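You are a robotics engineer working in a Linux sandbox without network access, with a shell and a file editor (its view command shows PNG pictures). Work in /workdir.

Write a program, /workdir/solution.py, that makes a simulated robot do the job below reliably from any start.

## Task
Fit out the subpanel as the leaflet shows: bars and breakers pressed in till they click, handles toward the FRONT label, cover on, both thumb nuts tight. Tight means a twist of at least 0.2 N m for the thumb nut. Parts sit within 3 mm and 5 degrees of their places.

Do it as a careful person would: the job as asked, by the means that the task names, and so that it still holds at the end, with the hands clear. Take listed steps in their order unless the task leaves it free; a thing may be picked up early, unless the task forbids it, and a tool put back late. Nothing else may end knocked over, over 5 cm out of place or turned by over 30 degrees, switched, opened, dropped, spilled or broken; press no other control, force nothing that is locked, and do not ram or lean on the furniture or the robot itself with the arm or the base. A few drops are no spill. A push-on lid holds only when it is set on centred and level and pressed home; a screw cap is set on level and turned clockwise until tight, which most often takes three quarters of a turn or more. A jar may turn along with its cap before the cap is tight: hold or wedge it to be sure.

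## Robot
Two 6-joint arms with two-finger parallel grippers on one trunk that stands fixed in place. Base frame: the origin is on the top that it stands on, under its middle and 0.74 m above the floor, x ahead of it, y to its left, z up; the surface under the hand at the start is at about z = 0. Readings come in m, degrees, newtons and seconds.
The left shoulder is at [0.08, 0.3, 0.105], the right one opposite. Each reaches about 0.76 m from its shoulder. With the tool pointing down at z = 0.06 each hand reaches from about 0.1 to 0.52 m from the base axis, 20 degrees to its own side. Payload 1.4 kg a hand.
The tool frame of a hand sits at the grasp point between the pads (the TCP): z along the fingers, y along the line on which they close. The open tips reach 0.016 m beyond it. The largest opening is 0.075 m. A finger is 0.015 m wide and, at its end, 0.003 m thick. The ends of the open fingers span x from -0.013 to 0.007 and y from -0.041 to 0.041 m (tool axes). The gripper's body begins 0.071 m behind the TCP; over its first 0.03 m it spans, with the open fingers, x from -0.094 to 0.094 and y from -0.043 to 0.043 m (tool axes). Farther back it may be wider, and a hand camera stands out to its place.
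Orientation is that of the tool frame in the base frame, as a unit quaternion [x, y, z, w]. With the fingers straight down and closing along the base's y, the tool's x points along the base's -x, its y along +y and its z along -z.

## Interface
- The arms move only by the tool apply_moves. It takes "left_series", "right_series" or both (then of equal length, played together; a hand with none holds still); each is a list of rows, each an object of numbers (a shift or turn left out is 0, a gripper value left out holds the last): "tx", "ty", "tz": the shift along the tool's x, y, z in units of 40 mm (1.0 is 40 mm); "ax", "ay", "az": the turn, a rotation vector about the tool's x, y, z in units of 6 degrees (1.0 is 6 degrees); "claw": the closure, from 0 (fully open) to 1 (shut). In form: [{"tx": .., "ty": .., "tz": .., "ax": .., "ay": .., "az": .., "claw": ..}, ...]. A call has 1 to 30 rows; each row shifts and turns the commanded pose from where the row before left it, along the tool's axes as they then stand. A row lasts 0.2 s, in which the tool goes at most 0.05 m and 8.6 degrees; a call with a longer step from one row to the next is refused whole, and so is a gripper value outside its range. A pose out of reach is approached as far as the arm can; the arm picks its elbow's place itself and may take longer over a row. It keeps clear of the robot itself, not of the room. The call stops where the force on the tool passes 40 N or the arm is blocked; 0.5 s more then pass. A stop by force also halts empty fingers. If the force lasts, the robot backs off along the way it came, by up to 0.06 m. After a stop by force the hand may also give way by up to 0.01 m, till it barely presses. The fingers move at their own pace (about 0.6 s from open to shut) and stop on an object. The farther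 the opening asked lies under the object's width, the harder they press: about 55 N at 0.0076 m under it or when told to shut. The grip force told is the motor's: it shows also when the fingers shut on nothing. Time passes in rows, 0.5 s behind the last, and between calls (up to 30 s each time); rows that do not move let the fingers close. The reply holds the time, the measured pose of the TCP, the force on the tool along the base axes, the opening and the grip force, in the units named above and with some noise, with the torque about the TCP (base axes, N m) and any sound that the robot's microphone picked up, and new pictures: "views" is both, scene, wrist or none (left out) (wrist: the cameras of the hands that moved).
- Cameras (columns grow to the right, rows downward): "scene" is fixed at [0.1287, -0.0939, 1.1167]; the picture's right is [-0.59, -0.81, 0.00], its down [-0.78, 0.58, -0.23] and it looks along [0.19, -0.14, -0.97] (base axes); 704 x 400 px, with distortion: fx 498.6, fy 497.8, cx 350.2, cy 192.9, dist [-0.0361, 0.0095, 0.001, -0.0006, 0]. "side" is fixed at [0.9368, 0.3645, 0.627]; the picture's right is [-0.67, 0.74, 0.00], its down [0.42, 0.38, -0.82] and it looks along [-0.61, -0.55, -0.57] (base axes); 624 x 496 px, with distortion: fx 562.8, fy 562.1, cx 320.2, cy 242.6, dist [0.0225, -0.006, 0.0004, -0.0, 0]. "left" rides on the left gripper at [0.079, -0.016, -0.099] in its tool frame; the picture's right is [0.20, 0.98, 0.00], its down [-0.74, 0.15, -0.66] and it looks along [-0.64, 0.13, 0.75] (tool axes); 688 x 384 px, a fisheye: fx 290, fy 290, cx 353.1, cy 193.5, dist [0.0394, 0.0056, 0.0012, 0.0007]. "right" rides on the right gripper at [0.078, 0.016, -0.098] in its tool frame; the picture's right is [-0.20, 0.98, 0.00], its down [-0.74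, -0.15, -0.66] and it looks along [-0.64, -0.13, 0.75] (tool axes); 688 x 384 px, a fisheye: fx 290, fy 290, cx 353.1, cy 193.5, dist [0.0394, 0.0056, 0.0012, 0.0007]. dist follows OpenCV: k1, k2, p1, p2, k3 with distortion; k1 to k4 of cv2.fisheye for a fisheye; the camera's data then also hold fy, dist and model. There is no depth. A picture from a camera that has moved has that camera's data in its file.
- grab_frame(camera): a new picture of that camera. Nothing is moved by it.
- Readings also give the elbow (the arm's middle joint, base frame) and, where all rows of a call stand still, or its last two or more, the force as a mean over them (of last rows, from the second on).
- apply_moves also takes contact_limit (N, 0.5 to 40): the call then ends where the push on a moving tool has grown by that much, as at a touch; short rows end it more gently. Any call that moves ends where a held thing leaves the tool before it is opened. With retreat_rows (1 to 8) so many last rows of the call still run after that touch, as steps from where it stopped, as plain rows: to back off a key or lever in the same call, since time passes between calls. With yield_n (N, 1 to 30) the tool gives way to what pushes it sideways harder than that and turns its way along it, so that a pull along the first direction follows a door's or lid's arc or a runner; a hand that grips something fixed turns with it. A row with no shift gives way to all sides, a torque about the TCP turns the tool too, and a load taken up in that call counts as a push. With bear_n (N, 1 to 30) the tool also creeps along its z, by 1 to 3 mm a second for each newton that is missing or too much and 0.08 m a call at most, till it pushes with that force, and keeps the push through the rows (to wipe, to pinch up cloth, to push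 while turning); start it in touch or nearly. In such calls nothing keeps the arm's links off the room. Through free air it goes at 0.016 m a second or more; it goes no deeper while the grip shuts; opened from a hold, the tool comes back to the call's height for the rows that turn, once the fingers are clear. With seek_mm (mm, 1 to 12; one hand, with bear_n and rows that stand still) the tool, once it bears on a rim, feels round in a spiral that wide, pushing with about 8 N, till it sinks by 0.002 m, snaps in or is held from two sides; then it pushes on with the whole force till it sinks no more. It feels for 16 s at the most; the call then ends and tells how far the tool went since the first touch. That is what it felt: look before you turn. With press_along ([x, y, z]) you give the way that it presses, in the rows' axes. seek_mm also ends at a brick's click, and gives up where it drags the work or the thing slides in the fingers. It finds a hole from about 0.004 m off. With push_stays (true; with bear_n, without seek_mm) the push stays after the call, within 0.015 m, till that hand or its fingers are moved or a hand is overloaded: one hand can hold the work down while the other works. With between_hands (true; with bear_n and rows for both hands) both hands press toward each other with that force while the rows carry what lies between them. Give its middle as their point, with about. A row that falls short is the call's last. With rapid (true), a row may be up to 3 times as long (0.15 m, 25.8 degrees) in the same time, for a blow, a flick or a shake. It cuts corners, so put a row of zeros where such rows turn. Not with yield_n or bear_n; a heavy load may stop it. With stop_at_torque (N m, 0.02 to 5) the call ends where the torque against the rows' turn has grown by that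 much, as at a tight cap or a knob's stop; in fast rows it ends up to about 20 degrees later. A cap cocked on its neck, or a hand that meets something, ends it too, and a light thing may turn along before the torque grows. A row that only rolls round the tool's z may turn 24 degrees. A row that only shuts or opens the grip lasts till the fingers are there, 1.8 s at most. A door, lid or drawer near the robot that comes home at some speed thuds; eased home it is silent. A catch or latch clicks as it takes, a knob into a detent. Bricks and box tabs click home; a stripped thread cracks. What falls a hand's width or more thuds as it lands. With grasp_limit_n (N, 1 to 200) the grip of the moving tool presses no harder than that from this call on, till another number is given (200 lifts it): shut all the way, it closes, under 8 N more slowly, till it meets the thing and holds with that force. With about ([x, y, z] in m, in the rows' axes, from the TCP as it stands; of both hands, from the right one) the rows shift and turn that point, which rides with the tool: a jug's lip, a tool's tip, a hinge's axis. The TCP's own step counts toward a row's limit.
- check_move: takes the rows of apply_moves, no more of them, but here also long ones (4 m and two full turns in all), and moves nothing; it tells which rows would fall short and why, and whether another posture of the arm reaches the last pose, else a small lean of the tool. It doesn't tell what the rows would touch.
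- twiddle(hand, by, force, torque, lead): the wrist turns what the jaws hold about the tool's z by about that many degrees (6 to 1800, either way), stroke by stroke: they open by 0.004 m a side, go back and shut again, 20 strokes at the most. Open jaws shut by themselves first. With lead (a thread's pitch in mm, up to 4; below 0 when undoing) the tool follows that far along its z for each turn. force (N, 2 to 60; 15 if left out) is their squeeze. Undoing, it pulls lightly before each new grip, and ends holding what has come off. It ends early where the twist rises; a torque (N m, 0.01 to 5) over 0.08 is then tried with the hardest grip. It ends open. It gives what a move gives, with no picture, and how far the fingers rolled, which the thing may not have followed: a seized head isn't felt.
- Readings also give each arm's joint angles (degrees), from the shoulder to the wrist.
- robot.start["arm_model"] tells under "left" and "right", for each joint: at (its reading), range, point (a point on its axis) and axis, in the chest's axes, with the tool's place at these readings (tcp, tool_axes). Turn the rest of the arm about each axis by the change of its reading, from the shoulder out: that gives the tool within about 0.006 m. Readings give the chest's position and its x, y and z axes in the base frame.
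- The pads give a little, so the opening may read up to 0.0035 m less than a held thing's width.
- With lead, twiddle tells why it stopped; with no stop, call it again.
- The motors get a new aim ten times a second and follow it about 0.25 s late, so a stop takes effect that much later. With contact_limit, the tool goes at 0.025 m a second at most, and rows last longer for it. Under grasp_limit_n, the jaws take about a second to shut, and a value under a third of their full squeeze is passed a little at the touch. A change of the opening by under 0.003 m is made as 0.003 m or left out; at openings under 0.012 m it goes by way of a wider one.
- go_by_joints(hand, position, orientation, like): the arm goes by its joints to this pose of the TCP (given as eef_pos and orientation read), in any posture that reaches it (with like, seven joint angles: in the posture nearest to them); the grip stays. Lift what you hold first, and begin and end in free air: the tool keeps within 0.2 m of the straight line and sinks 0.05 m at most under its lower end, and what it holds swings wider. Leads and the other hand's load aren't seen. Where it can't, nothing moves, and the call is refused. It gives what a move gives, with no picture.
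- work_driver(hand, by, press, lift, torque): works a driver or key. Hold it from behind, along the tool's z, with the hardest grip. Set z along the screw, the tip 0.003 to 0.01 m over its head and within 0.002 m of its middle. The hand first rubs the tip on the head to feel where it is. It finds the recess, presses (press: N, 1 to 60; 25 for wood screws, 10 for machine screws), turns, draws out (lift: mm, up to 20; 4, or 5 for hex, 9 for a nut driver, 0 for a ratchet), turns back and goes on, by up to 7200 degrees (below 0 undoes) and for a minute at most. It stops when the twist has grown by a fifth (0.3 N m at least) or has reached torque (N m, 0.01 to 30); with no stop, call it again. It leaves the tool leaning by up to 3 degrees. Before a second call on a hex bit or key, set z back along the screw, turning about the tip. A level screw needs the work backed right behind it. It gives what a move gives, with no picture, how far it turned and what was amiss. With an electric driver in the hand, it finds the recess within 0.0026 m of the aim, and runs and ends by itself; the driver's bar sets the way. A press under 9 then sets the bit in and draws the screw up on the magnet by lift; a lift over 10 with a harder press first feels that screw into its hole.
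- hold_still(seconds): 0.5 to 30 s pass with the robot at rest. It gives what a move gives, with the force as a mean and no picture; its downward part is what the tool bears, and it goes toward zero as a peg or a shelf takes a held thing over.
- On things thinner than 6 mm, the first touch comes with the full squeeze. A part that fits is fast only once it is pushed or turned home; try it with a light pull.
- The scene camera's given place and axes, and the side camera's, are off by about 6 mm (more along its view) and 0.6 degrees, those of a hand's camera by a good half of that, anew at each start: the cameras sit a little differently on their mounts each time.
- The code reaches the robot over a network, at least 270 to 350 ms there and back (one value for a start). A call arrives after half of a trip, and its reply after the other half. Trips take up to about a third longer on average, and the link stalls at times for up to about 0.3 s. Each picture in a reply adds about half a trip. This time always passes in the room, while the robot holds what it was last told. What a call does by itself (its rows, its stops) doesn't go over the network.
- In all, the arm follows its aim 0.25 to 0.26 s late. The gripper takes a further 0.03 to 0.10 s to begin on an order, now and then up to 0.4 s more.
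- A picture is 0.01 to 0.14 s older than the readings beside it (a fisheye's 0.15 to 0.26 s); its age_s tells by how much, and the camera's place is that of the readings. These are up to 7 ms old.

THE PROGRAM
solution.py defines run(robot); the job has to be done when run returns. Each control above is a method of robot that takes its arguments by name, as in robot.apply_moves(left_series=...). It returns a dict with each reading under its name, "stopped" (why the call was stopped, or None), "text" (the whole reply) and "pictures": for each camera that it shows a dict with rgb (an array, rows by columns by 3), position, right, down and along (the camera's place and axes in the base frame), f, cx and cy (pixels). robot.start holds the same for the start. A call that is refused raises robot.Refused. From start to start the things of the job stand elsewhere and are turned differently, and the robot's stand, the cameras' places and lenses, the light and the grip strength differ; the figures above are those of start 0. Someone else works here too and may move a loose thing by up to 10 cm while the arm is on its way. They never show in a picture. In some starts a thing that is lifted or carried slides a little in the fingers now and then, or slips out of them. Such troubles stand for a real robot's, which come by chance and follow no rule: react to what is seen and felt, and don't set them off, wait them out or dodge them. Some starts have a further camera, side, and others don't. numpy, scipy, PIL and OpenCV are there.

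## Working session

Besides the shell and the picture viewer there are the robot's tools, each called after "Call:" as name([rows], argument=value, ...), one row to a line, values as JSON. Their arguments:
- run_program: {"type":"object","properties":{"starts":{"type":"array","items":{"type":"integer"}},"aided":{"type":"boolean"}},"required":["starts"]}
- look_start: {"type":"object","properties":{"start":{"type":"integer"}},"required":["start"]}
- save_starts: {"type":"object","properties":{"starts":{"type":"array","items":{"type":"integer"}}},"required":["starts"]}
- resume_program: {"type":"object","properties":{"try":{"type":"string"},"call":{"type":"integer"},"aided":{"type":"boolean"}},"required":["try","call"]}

Start 0 reads:
t: 0.0
left_eef_pos: [0.3974, 0.2955, 0.1312]
left_orientation: [-0.001, 1.0, -0.004, -0.005]
left_force: [-0.7, 0.9, 0.1]
left_wrist_torque: [0.02, 0.03, -0.01]
left_width: 0.075
left_finger_force: 0.1
left_joint angles: [0.5, 25.4, 0.0, 72.2, 83.0, 89.6, 0.5]
left_elbow: [0.193, 0.2989, 0.3439]
right_eef_pos: [0.16, -0.5415, 0.1265]
right_orientation: [0.003, 1.0, -0.005, -0.001]
right_force: [-0.3, 0.1, -0.2]
right_wrist_torque: [-0.03, -0.01, 0.02]
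right_width: 0.075
right_finger_force: 0.1
right_joint angles: [-59.0, 1.6, 0.0, 102.7, 75.3, 90.4, -58.6]
right_elbow: [0.0737, -0.323, 0.3689]
chest position: [0.0001, -0.0001, 0.1049]
chest axes: [[1.0, 0.0, 0.0], [0.0, 1.0, 0.0], [0.0, 0.0, 1.0]]
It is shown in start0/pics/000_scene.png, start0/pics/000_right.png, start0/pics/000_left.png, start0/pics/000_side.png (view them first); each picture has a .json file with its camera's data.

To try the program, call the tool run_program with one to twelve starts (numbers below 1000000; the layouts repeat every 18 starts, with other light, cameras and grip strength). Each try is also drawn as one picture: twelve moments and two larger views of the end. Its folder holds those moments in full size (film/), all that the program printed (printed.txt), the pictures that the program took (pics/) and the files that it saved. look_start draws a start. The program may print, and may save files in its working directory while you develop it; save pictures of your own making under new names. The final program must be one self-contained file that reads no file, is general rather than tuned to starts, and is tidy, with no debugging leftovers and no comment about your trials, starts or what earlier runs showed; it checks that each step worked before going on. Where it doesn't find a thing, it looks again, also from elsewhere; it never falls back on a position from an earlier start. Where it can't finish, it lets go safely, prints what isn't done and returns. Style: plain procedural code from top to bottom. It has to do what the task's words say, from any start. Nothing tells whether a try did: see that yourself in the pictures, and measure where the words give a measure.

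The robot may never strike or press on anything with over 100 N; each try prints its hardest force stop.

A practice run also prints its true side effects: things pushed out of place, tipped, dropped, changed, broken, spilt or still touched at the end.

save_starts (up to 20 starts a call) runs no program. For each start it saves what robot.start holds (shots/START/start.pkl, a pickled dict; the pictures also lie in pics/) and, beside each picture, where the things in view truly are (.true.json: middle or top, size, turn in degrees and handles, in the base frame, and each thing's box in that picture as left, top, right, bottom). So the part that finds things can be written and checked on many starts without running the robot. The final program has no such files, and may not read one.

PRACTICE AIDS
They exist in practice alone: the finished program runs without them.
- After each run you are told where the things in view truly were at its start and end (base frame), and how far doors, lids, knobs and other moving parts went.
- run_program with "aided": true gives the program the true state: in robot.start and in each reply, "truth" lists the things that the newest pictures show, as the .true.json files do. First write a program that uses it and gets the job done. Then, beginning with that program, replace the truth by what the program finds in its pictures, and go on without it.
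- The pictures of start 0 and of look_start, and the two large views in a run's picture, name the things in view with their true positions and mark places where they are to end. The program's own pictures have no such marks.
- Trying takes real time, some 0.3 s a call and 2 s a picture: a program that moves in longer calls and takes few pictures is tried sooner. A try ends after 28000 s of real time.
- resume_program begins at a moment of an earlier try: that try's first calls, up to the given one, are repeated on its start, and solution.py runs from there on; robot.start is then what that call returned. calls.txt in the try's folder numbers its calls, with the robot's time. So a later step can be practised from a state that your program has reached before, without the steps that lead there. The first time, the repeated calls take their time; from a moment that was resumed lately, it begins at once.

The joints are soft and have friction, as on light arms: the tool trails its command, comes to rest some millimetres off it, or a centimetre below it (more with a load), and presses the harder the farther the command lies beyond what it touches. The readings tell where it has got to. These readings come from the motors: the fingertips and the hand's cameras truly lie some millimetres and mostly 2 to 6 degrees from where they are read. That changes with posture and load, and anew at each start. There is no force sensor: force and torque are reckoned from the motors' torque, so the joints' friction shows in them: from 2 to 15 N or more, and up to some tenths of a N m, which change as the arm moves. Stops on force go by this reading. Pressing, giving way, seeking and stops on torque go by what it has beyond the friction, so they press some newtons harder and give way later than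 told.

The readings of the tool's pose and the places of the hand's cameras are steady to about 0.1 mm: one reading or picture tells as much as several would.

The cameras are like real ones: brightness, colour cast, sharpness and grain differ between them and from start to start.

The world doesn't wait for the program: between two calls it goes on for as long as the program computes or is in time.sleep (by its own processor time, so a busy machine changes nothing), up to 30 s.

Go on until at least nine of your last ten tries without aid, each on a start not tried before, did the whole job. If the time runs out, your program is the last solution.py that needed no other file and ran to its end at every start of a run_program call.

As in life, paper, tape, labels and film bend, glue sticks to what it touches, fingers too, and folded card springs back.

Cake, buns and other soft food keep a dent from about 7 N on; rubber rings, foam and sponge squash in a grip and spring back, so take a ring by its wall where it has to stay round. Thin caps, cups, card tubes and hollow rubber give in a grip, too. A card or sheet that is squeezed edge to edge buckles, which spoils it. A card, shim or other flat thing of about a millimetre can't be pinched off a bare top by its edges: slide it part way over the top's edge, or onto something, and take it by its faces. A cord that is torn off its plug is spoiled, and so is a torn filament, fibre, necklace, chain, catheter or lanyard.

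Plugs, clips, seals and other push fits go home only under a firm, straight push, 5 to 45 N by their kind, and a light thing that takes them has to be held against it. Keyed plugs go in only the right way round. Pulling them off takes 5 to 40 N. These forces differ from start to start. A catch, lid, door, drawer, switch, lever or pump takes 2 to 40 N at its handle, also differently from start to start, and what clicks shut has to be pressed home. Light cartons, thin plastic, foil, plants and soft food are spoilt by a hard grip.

```bash
cd /workdir; ls -laR . | head -50; for f in start0/pics/*.json; do echo $f; cat $f; echo; done; nproc; free -g; python3 -V; python3 -c "import cv2, scipy, numpy; print(cv2.__version__, scipy.__version__, numpy.__version__)"
```

```text
.:
total 16
drwxr-xr-x  4 agent agent 4096 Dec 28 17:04 .
drwxr-xr-x 22 root  root  4096 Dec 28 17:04 ..
drwxr-xr-x  2 agent agent 4096 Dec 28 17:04 pics
drwxr-xr-x  3 agent agent 4096 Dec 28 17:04 start0

./pics:
total 8
drwxr-xr-x 2 agent agent 4096 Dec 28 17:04 .
drwxr-xr-x 4 agent agent 4096 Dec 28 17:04 ..

./start0:
total 12
drwxr-xr-x 3 agent agent 4096 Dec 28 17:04 .
drwxr-xr-x 4 agent agent 4096 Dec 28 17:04 ..
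drwxr-xr-x 2 agent agent 4096 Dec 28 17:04 pics

./start0/pics:
total 1640
drwxr-xr-x 2 agent agent   4096 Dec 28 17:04 .
drwxr-xr-x 3 agent agent   4096 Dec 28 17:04 ..
-rw-r--r-- 1 agent agent    272 Jan  1  1970 000_left.json
-rw-r--r-- 1 agent agent 376325 Jan  1  1970 000_left.png
-rw-r--r-- 1 agent agent    276 Jan  1  1970 000_right.json
-rw-r--r-- 1 agent agent 381092 Jan  1  1970 000_right.png
-rw-r--r-- 1 agent agent    278 Jan  1  1970 000_scene.json
-rw-r--r-- 1 agent agent 439736 Jan  1  1970 000_scene.png
-rw-r--r-- 1 agent agent    269 Jan  1  1970 000_side.json
-rw-r--r-- 1 agent agent 447204 Jan  1  1970 000_side.png
start0/pics/000_left.json
{"position": [0.3192, 0.2802, 0.2316], "right": [-0.2054, 0.9786, -0.005], "down": [0.7441, 0.1594, 0.6488], "along": [0.6357, 0.1296, -0.761], "f": 290.0, "cx": 353.1, "cy": 193.5, "fy": 290.0, "dist": [0.0394, 0.0056, 0.0012, 0.0007], "model": "fisheye", "age_s": 0.233}
start0/pics/000_right.json
{"position": [0.0831, -0.5233, 0.2247], "right": [0.2076, 0.9781, -0.0102], "down": [0.7391, -0.1499, 0.6567], "along": [0.6408, -0.1439, -0.7541], "f": 290.0, "cx": 353.1, "cy": 193.5, "fy": 290.0, "dist": [0.0394, 0.0056, 0.0012, 0.0007], "model": "fisheye", "age_s": 0.207}
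start0/pics/000_scene.json
{"position": [0.1287, -0.0939, 1.1167], "right": [-0.5915, -0.8063, 0.0], "down": [-0.7839, 0.5751, -0.2339], "along": [0.1886, -0.1384, -0.9723], "f": 498.6, "cx": 350.2, "cy": 192.9, "fy": 497.8, "dist": [-0.0361, 0.0095, 0.001, -0.0006, 0], "model": "radial", "age_s": 0.031}
start0/pics/000_side.json
{"position": [0.9368, 0.3645, 0.627], "right": [-0.6715, 0.741, 0.0], "down": [0.4235, 0.3838, -0.8206], "along": [-0.608, -0.551, -0.5716], "f": 562.8, "cx": 320.2, "cy": 242.6, "fy": 562.1, "dist": [0.0225, -0.006, 0.0004, -0.0, 0], "model": "radial", "age_s": 0.029}
2
               total        used        free      shared  buff/cache   available
Mem:               3           0           3           0           0           3
Swap:              0           0           0
Python 3.13.15
4.12.0 1.16.1 2.3.5
```

View /workdir/start0/pics/000_scene.png

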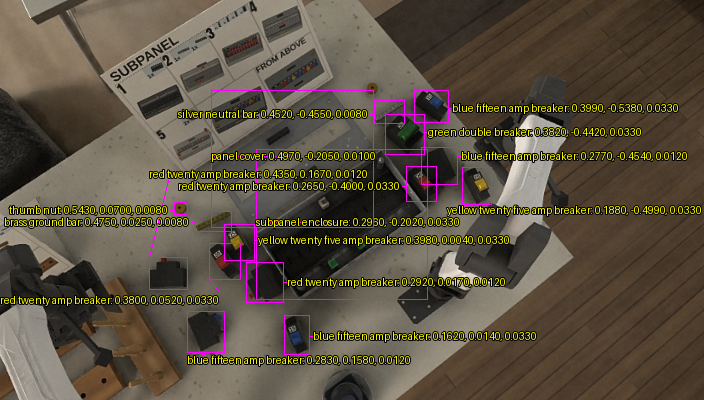

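View /workdir/start0/pics/000_side.png

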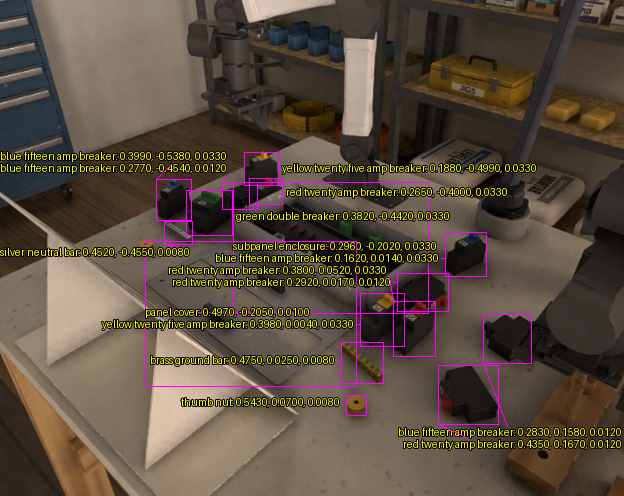

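View /workdir/start0/pics/000_left.png

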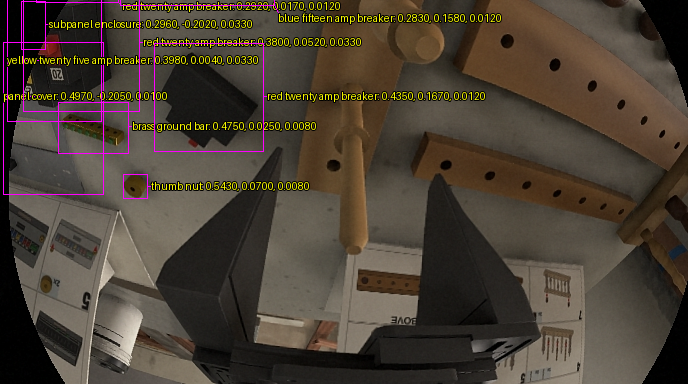

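View /workdir/start0/pics/000_right.png

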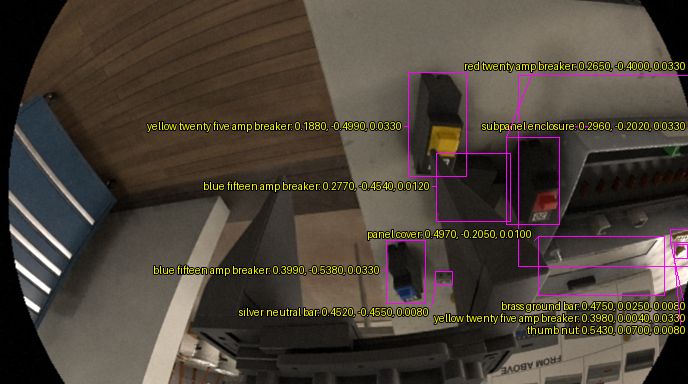

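Call:
save_starts(starts=[0,1,2,3,4,5,6,7,8,9,10,11,12,13,14,15,16,17])

```text
shots/0: start.pkl, pics/000_scene.true.json, pics/000_right.true.json, pics/000_left.true.json, pics/000_side.true.json
shots/1: start.pkl, pics/000_scene.true.json, pics/000_right.true.json, pics/000_left.true.json, pics/000_side.true.json
shots/2: start.pkl, pics/000_scene.true.json, pics/000_right.true.json, pics/000_left.true.json, pics/000_side.true.json
shots/3: start.pkl, pics/000_scene.true.json, pics/000_right.true.json, pics/000_left.true.json, pics/000_side.true.json
shots/4: start.pkl, pics/000_scene.true.json, pics/000_right.true.json, pics/000_left.true.json, pics/000_side.true.json
shots/5: start.pkl, pics/000_scene.true.json, pics/000_right.true.json, pics/000_left.true.json, pics/000_side.true.json
shots/6: start.pkl, pics/000_scene.true.json, pics/000_right.true.json, pics/000_left.true.json, pics/000_side.true.json
shots/7: start.pkl, pics/000_scene.true.json, pics/000_right.true.json, pics/000_left.true.json, pics/000_side.true.json
shots/8: start.pkl, pics/000_scene.true.json, pics/000_right.true.json, pics/000_left.true.json, pics/000_side.true.json
shots/9: start.pkl, pics/000_scene.true.json, pics/000_right.true.json, pics/000_left.true.json, pics/000_side.true.json
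shots/10: start.pkl, pics/000_scene.true.json, pics/000_right.true.json, pics/000_left.true.json, pics/000_side.true.json
shots/11: start.pkl, pics/000_scene.true.json, pics/000_right.true.json, pics/000_left.true.json, pics/000_side.true.json
shots/12: start.pkl, pics/000_scene.true.json, pics/000_right.true.json, pics/000_left.true.json, pics/000_side.true.json
shots/13: start.pkl, pics/000_scene.true.json, pics/000_right.true.json, pics/000_left.true.json, pics/000_side.true.json
shots/14: start.pkl, pics/000_scene.true.json, pics/000_right.true.json, pics/000_left.true.json, pics/000_side.true.json
shots/15: start.pkl, pics/000_scene.true.json, pics/000_right.true.json, pics/000_left.true.json, pics/000_side.true.json
shots/16: start.pkl, pics/000_scene.true.json, pics/000_right.true.json, pics/000_left.true.json, pics/000_side.true.json
shots/17: start.pkl, pics/000_scene.true.json, pics/000_right.true.json, pics/000_left.true.json, pics/000_side.true.json
```

```bash
cd /workdir; ls shots/0 shots/0/pics; cat shots/0/pics/000_scene.true.json; python3 -c "
import pickle
d=pickle.load(open('shots/0/start.pkl','rb'))
for k,v in d.items():
    if k=='pictures':
        for c,p in v.items(): print(c,{a:(b if a!='rgb' else b.shape) for a,b in p.items()})
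    else: print(k,repr(v))
"
```

```text
shots/0:
pics
start.pkl

shots/0/pics:
000_left.json
000_left.png
000_left.true.json
000_right.json
000_right.png
000_right.true.json
000_scene.json
000_scene.png
000_scene.true.json
000_side.json
000_side.png
000_side.true.json
{"time_s": 0.0, "things": [{"name": "subpanel enclosure", "centre": [0.296, -0.202, 0.033], "size": [0.336, 0.17, 0.066], "yaw": -91.0, "tilt": 0, "foot_top_z": [0.0, 0.066], "box": [256, 149, 427, 299]}, {"name": "panel cover", "centre": [0.497, -0.205, 0.01], "size": [0.34, 0.174, 0.019], "yaw": -91.0, "tilt": 0, "foot_top_z": [0.0, 0.019], "box": [211, 90, 373, 227]}, {"name": "brass ground bar", "centre": [0.475, 0.025, 0.008], "size": [0.08, 0.01, 0.015], "yaw": -100.0, "tilt": 0, "foot_top_z": [0.0, 0.015], "box": [195, 211, 231, 231]}, {"name": "silver neutral bar", "centre": [0.452, -0.455, 0.008], "size": [0.08, 0.01, 0.015], "yaw": -91.0, "tilt": 0, "foot_top_z": [0.0, 0.015], "box": [374, 100, 404, 123]}, {"name": "green double breaker", "centre": [0.382, -0.442, 0.033], "size": [0.05, 0.074, 0.066], "yaw": -79.0, "tilt": 0, "foot_top_z": [0.0, 0.066], "box": [385, 114, 424, 154]}, {"name": "red twenty amp breaker", "centre": [0.292, 0.017, 0.012], "size": [0.024, 0.074, 0.066], "yaw": -106.0, "tilt": 90, "foot_top_z": [0.0, 0.024], "box": [246, 262, 283, 302]}, {"name": "red twenty amp breaker", "centre": [0.265, -0.4, 0.033], "size": [0.024, 0.074, 0.066], "yaw": -90.0, "tilt": 0, "foot_top_z": [0.0, 0.066], "box": [406, 166, 436, 201]}, {"name": "blue fifteen amp breaker", "centre": [0.162, 0.014, 0.033], "size": [0.024, 0.074, 0.066], "yaw": -103.0, "tilt": 0, "foot_top_z": [0.0, 0.066], "box": [284, 315, 309, 354]}, {"name": "yellow twenty five amp breaker", "centre": [0.398, 0.004, 0.033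], "size": [0.024, 0.074, 0.066], "yaw": -93.0, "tilt": 0, "foot_top_z": [0.0, 0.066], "box": [224, 224, 254, 260]}, {"name": "blue fifteen amp breaker", "centre": [0.277, -0.454, 0.012], "size": [0.024, 0.074, 0.066], "yaw": -112.0, "tilt": 90, "foot_top_z": [0.0, 0.024], "box": [421, 147, 457, 184]}, {"name": "blue fifteen amp breaker", "centre": [0.283, 0.158, 0.012], "size": [0.024, 0.074, 0.066], "yaw": 73.0, "tilt": 90, "foot_top_z": [0.0, 0.024], "box": [187, 311, 224, 352]}, {"name": "red twenty amp breaker", "centre": [0.38, 0.052, 0.033], "size": [0.024, 0.074, 0.066], "yaw": -90.0, "tilt": 0, "foot_top_z": [0.0, 0.066], "box": [209, 243, 240, 279]}, {"name": "yellow twenty five amp breaker", "centre": [0.188, -0.499, 0.033], "size": [0.024, 0.074, 0.066], "yaw": -102.0, "tilt": 0, "foot_top_z": [0.0, 0.066], "box": [462, 167, 491, 204]}, {"name": "red twenty amp breaker", "centre": [0.435, 0.167, 0.012], "size": [0.024, 0.074, 0.066], "yaw": 139.0, "tilt": 90, "foot_top_z": [0.0, 0.024], "box": [149, 257, 187, 289]}, {"name": "blue fifteen amp breaker", "centre": [0.399, -0.538, 0.033], "size": [0.024, 0.074, 0.066], "yaw": -76.0, "tilt": 0, "foot_top_z": [0.0, 0.066], "box": [414, 90, 448, 122]}, {"name": "thumb nut", "centre": [0.543, 0.07, 0.008], "size": [0.025, 0.025, 0.016], "yaw": -67.0, "tilt": 0, "foot_top_z": [0.0, 0.016], "box": [174, 202, 187, 214]}]}stopped None
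text 't: 0.0\nleft_eef_pos: [0.3974, 0.2955, 0.1312]\nleft_orientation: [-0.001, 1.0, -0.004, -0.005]\nleft_force: [-0.7, 0.9, 0.1]\nleft_wrist_torque: [0.02, 0.03, -0.01]\nleft_width: 0.075\nleft_finger_force: 0.1\nleft_joint angles: [0.5, 25.4, 0.0, 72.2, 83.0, 89.6, 0.5]\nleft_elbow: [0.193, 0.2989, 0.3439]\nright_eef_pos: [0.16, -0.5415, 0.1265]\nright_orientation: [0.003, 1.0, -0.005, -0.001]\nright_force: [-0.3, 0.1, -0.2]\nright_wrist_torque: [-0.03, -0.01, 0.02]\nright_width: 0.075\nright_finger_force: 0.1\nright_joint angles: [-59.0, 1.6, 0.0, 102.7, 75.3, 90.4, -58.6]\nright_elbow: [0.0737, -0.323, 0.3689]\nchest position: [0.0001, -0.0001, 0.1049]\nchest axes: [[1.0, 0.0, 0.0], [0.0, 1.0, 0.0], [0.0, 0.0, 1.0]]'
t 0.0
left_eef_pos [0.3974, 0.2955, 0.1312]
left_orientation [-0.001, 1.0, -0.004, -0.005]
left_force [-0.7, 0.9, 0.1]
left_wrist_torque [0.02, 0.03, -0.01]
left_width 0.075
left_finger_force 0.1
left_joint angles [0.5, 25.4, 0.0, 72.2, 83.0, 89.6, 0.5]
left_elbow [0.193, 0.2989, 0.3439]
right_eef_pos [0.16, -0.5415, 0.1265]
right_orientation [0.003, 1.0, -0.005, -0.001]
right_force [-0.3, 0.1, -0.2]
right_wrist_torque [-0.03, -0.01, 0.02]
right_width 0.075
right_finger_force 0.1
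right_joint angles [-59.0, 1.6, 0.0, 102.7, 75.3, 90.4, -58.6]
right_elbow [0.0737, -0.323, 0.3689]
chest position [0.0001, -0.0001, 0.1049]
chest axes [[1.0, 0.0, 0.0], [0.0, 1.0, 0.0], [0.0, 0.0, 1.0]]
scene {'position': array([ 0.1287, -0.0939,  1.1167]), 'right': array([-0.5915, -0.8063,  0.    ]), 'down': array([-0.7839,  0.5751, -0.2339]), 'along': array([ 0.1886, -0.1384, -0.9723]), 'f': 498.6, 'cx': 350.2, 'cy': 192.9, 'fy': 497.8, 'dist': array([-0.0361,  0.0095,  0.001 , -0.0006,  0.    ]), 'model': 'radial', 'age_s': 0.031, 'rgb': (400, 704, 3)}
right {'position': array([ 0.0831, -0.5233,  0.2247]), 'right': array([ 0.2076,  0.9781, -0.0102]), 'down': array([ 0.7391, -0.1499,  0.6567]), 'along': array([ 0.6408, -0.1439, -0.7541]), 'f': 290.0, 'cx': 353.1, 'cy': 193.5, 'fy': 290.0, 'dist': array([0.0394, 0.0056, 0.0012, 0.0007]), 'model': 'fisheye', 'age_s': 0.207, 'rgb': (384, 688, 3)}
left {'position': array([0.3192, 0.2802, 0.2316]), 'right': array([-0.2054,  0.9786, -0.005 ]), 'down': array([0.7441, 0.1594, 0.6488]), 'along': array([ 0.6357,  0.1296, -0.761 ]), 'f': 290.0, 'cx': 353.1, 'cy': 193.5, 'fy': 290.0, 'dist': array([0.0394, 0.0056, 0.0012, 0.0007]), 'model': 'fisheye', 'age_s': 0.233, 'rgb': (384, 688, 3)}
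side {'position': array([0.9368, 0.3645, 0.627 ]), 'right': array([-0.6715,  0.741 ,  0.    ]), 'down': array([ 0.4235,  0.3838, -0.8206]), 'along': array([-0.608 , -0.551 , -0.5716]), 'f': 562.8, 'cx': 320.2, 'cy': 242.6, 'fy': 562.1, 'dist': array([ 0.0225, -0.006 ,  0.0004, -0.    ,  0.    ]), 'model': 'radial', 'age_s': 0.029, 'rgb': (496, 624, 3)}
arm_model {'left': {'at': [0.48, 25.37, 0.0, 72.16, 83.03, 89.59, 0.55], 'range': [[-148.0, 173.0], [-88.0, 118.0], [0.0, 0.0], [2.0, 175.0], [-88.0, 88.0], [2.0, 178.0], [-118.0, 118.0]], 'point': [[0.06, 0.3, -0.0409], [0.08, 0.2998, 0.0], [0.08, 0.2998, 0.0], [0.1931, 0.2989, 0.2386], [0.4439, 0.2968, 0.266], [0.4826, 0.2965, 0.1916], [0.4428, 0.2965, 0.1567]], 'axis': [[0.0, 0.0, -1.0], [0.0084, 1.0, 0.0], [0.0, 0.0, 0.0], [0.0084, 1.0, 0.0], [0.0084, 1.0, 0.0], [0.9999, -0.0084, -0.0097], [0.0097, 0.007, 0.9999]], 'slides': [False, False, False, False, False, False, False], 'tcp': [0.3975, 0.2956, 0.0261], 'tool_axes': [[-1.0, -0.0011, 0.0097], [-0.0012, 1.0, -0.007], [-0.0097, -0.007, -0.9999]]}, 'right': {'at': [-58.95, 1.6, 0.0, 102.69, 75.28, 90.42, -58.61], 'range': [[-148.0, 173.0], [-88.0, 118.0], [0.0, 0.0], [2.0, 175.0], [-88.0, 88.0], [2.0, 178.0], [-118.0, 118.0]], 'point': [[0.06, -0.3, -0.0409], [0.0703, -0.3171, 0.0], [0.0703, -0.3171, 0.0], [0.0741, -0.3234, 0.2639], [0.2042, -0.5395, 0.2616], [0.2249, -0.5739, 0.1879], [0.2044, -0.5404, 0.1523]], 'axis': [[0.0, 0.0, 1.0], [0.8568, 0.5157, 0.0], [0.0, 0.0, 0.0], [0.8568, 0.5157, 0.0], [0.8568, 0.5157, 0.0], [-0.5157, 0.8567, -0.0076], [-0.0024, -0.0103, -0.9999]], 'slides': [False, False, False, False, False, False, False], 'tcp': [0.1601, -0.5415, 0.0214], 'tool_axes': [[-1.0, 0.006, 0.0024], [0.006, 0.9999, -0.0104], [-0.0024, -0.0103, -0.9999]]}}
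```

View /workdir/shots/0/pics/000_scene.png

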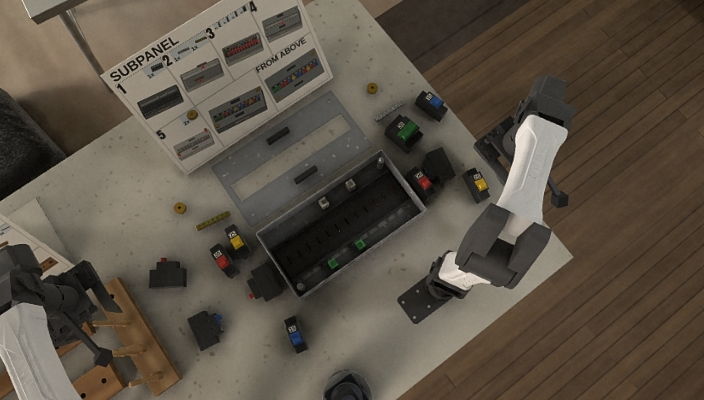

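```bash
cd /workdir; mkdir -p v; cat > mont.py <<'E'
import cv2,numpy as np,sys
def mont(files,cols,scale=1.0,out='v/m.png',labels=None):
    ims=[cv2.imread(f) if isinstance(f,str) else f for f in files]
    ims=[cv2.resize(i,None,fx=scale,fy=scale,interpolation=cv2.INTER_AREA if scale<1 else cv2.INTER_CUBIC) if scale!=1 else i for i in ims]
    H=max(i.shape[0] for i in ims);W=max(i.shape[1] for i in ims)
    rows=(len(ims)+cols-1)//cols
    M=np.zeros((H*rows,W*cols,3),np.uint8)
    for k,i in enumerate(ims):
        r,c=divmod(k,cols);M[r*H:r*H+i.shape[0],c*W:c*W+i.shape[1]]=i
        if labels: cv2.putText(M,str(labels[k]),(c*W+3,r*H+14),0,0.5,(0,255,255),1)
    cv2.imwrite(out,M)
E
python3 -c "
from mont import *
mont([f'shots/{i}/pics/000_scene.png' for i in range(0,6)],2,out='v/m1.png',labels=range(6))
mont([f'shots/{i}/pics/000_scene.png' for i in range(6,12)],2,out='v/m2.png',labels=range(6,12))
mont([f'shots/{i}/pics/000_scene.png' for i in range(12,18)],2,out='v/m3.png',labels=range(12,18))
i=cv2.imread('shots/0/pics/000_scene.png')
cv2.imwrite('v/z.png',cv2.resize(i[0:310,90:450],None,fx=4,fy=4,interpolation=cv2.INTER_CUBIC))
"
```

```text
(no output)
```

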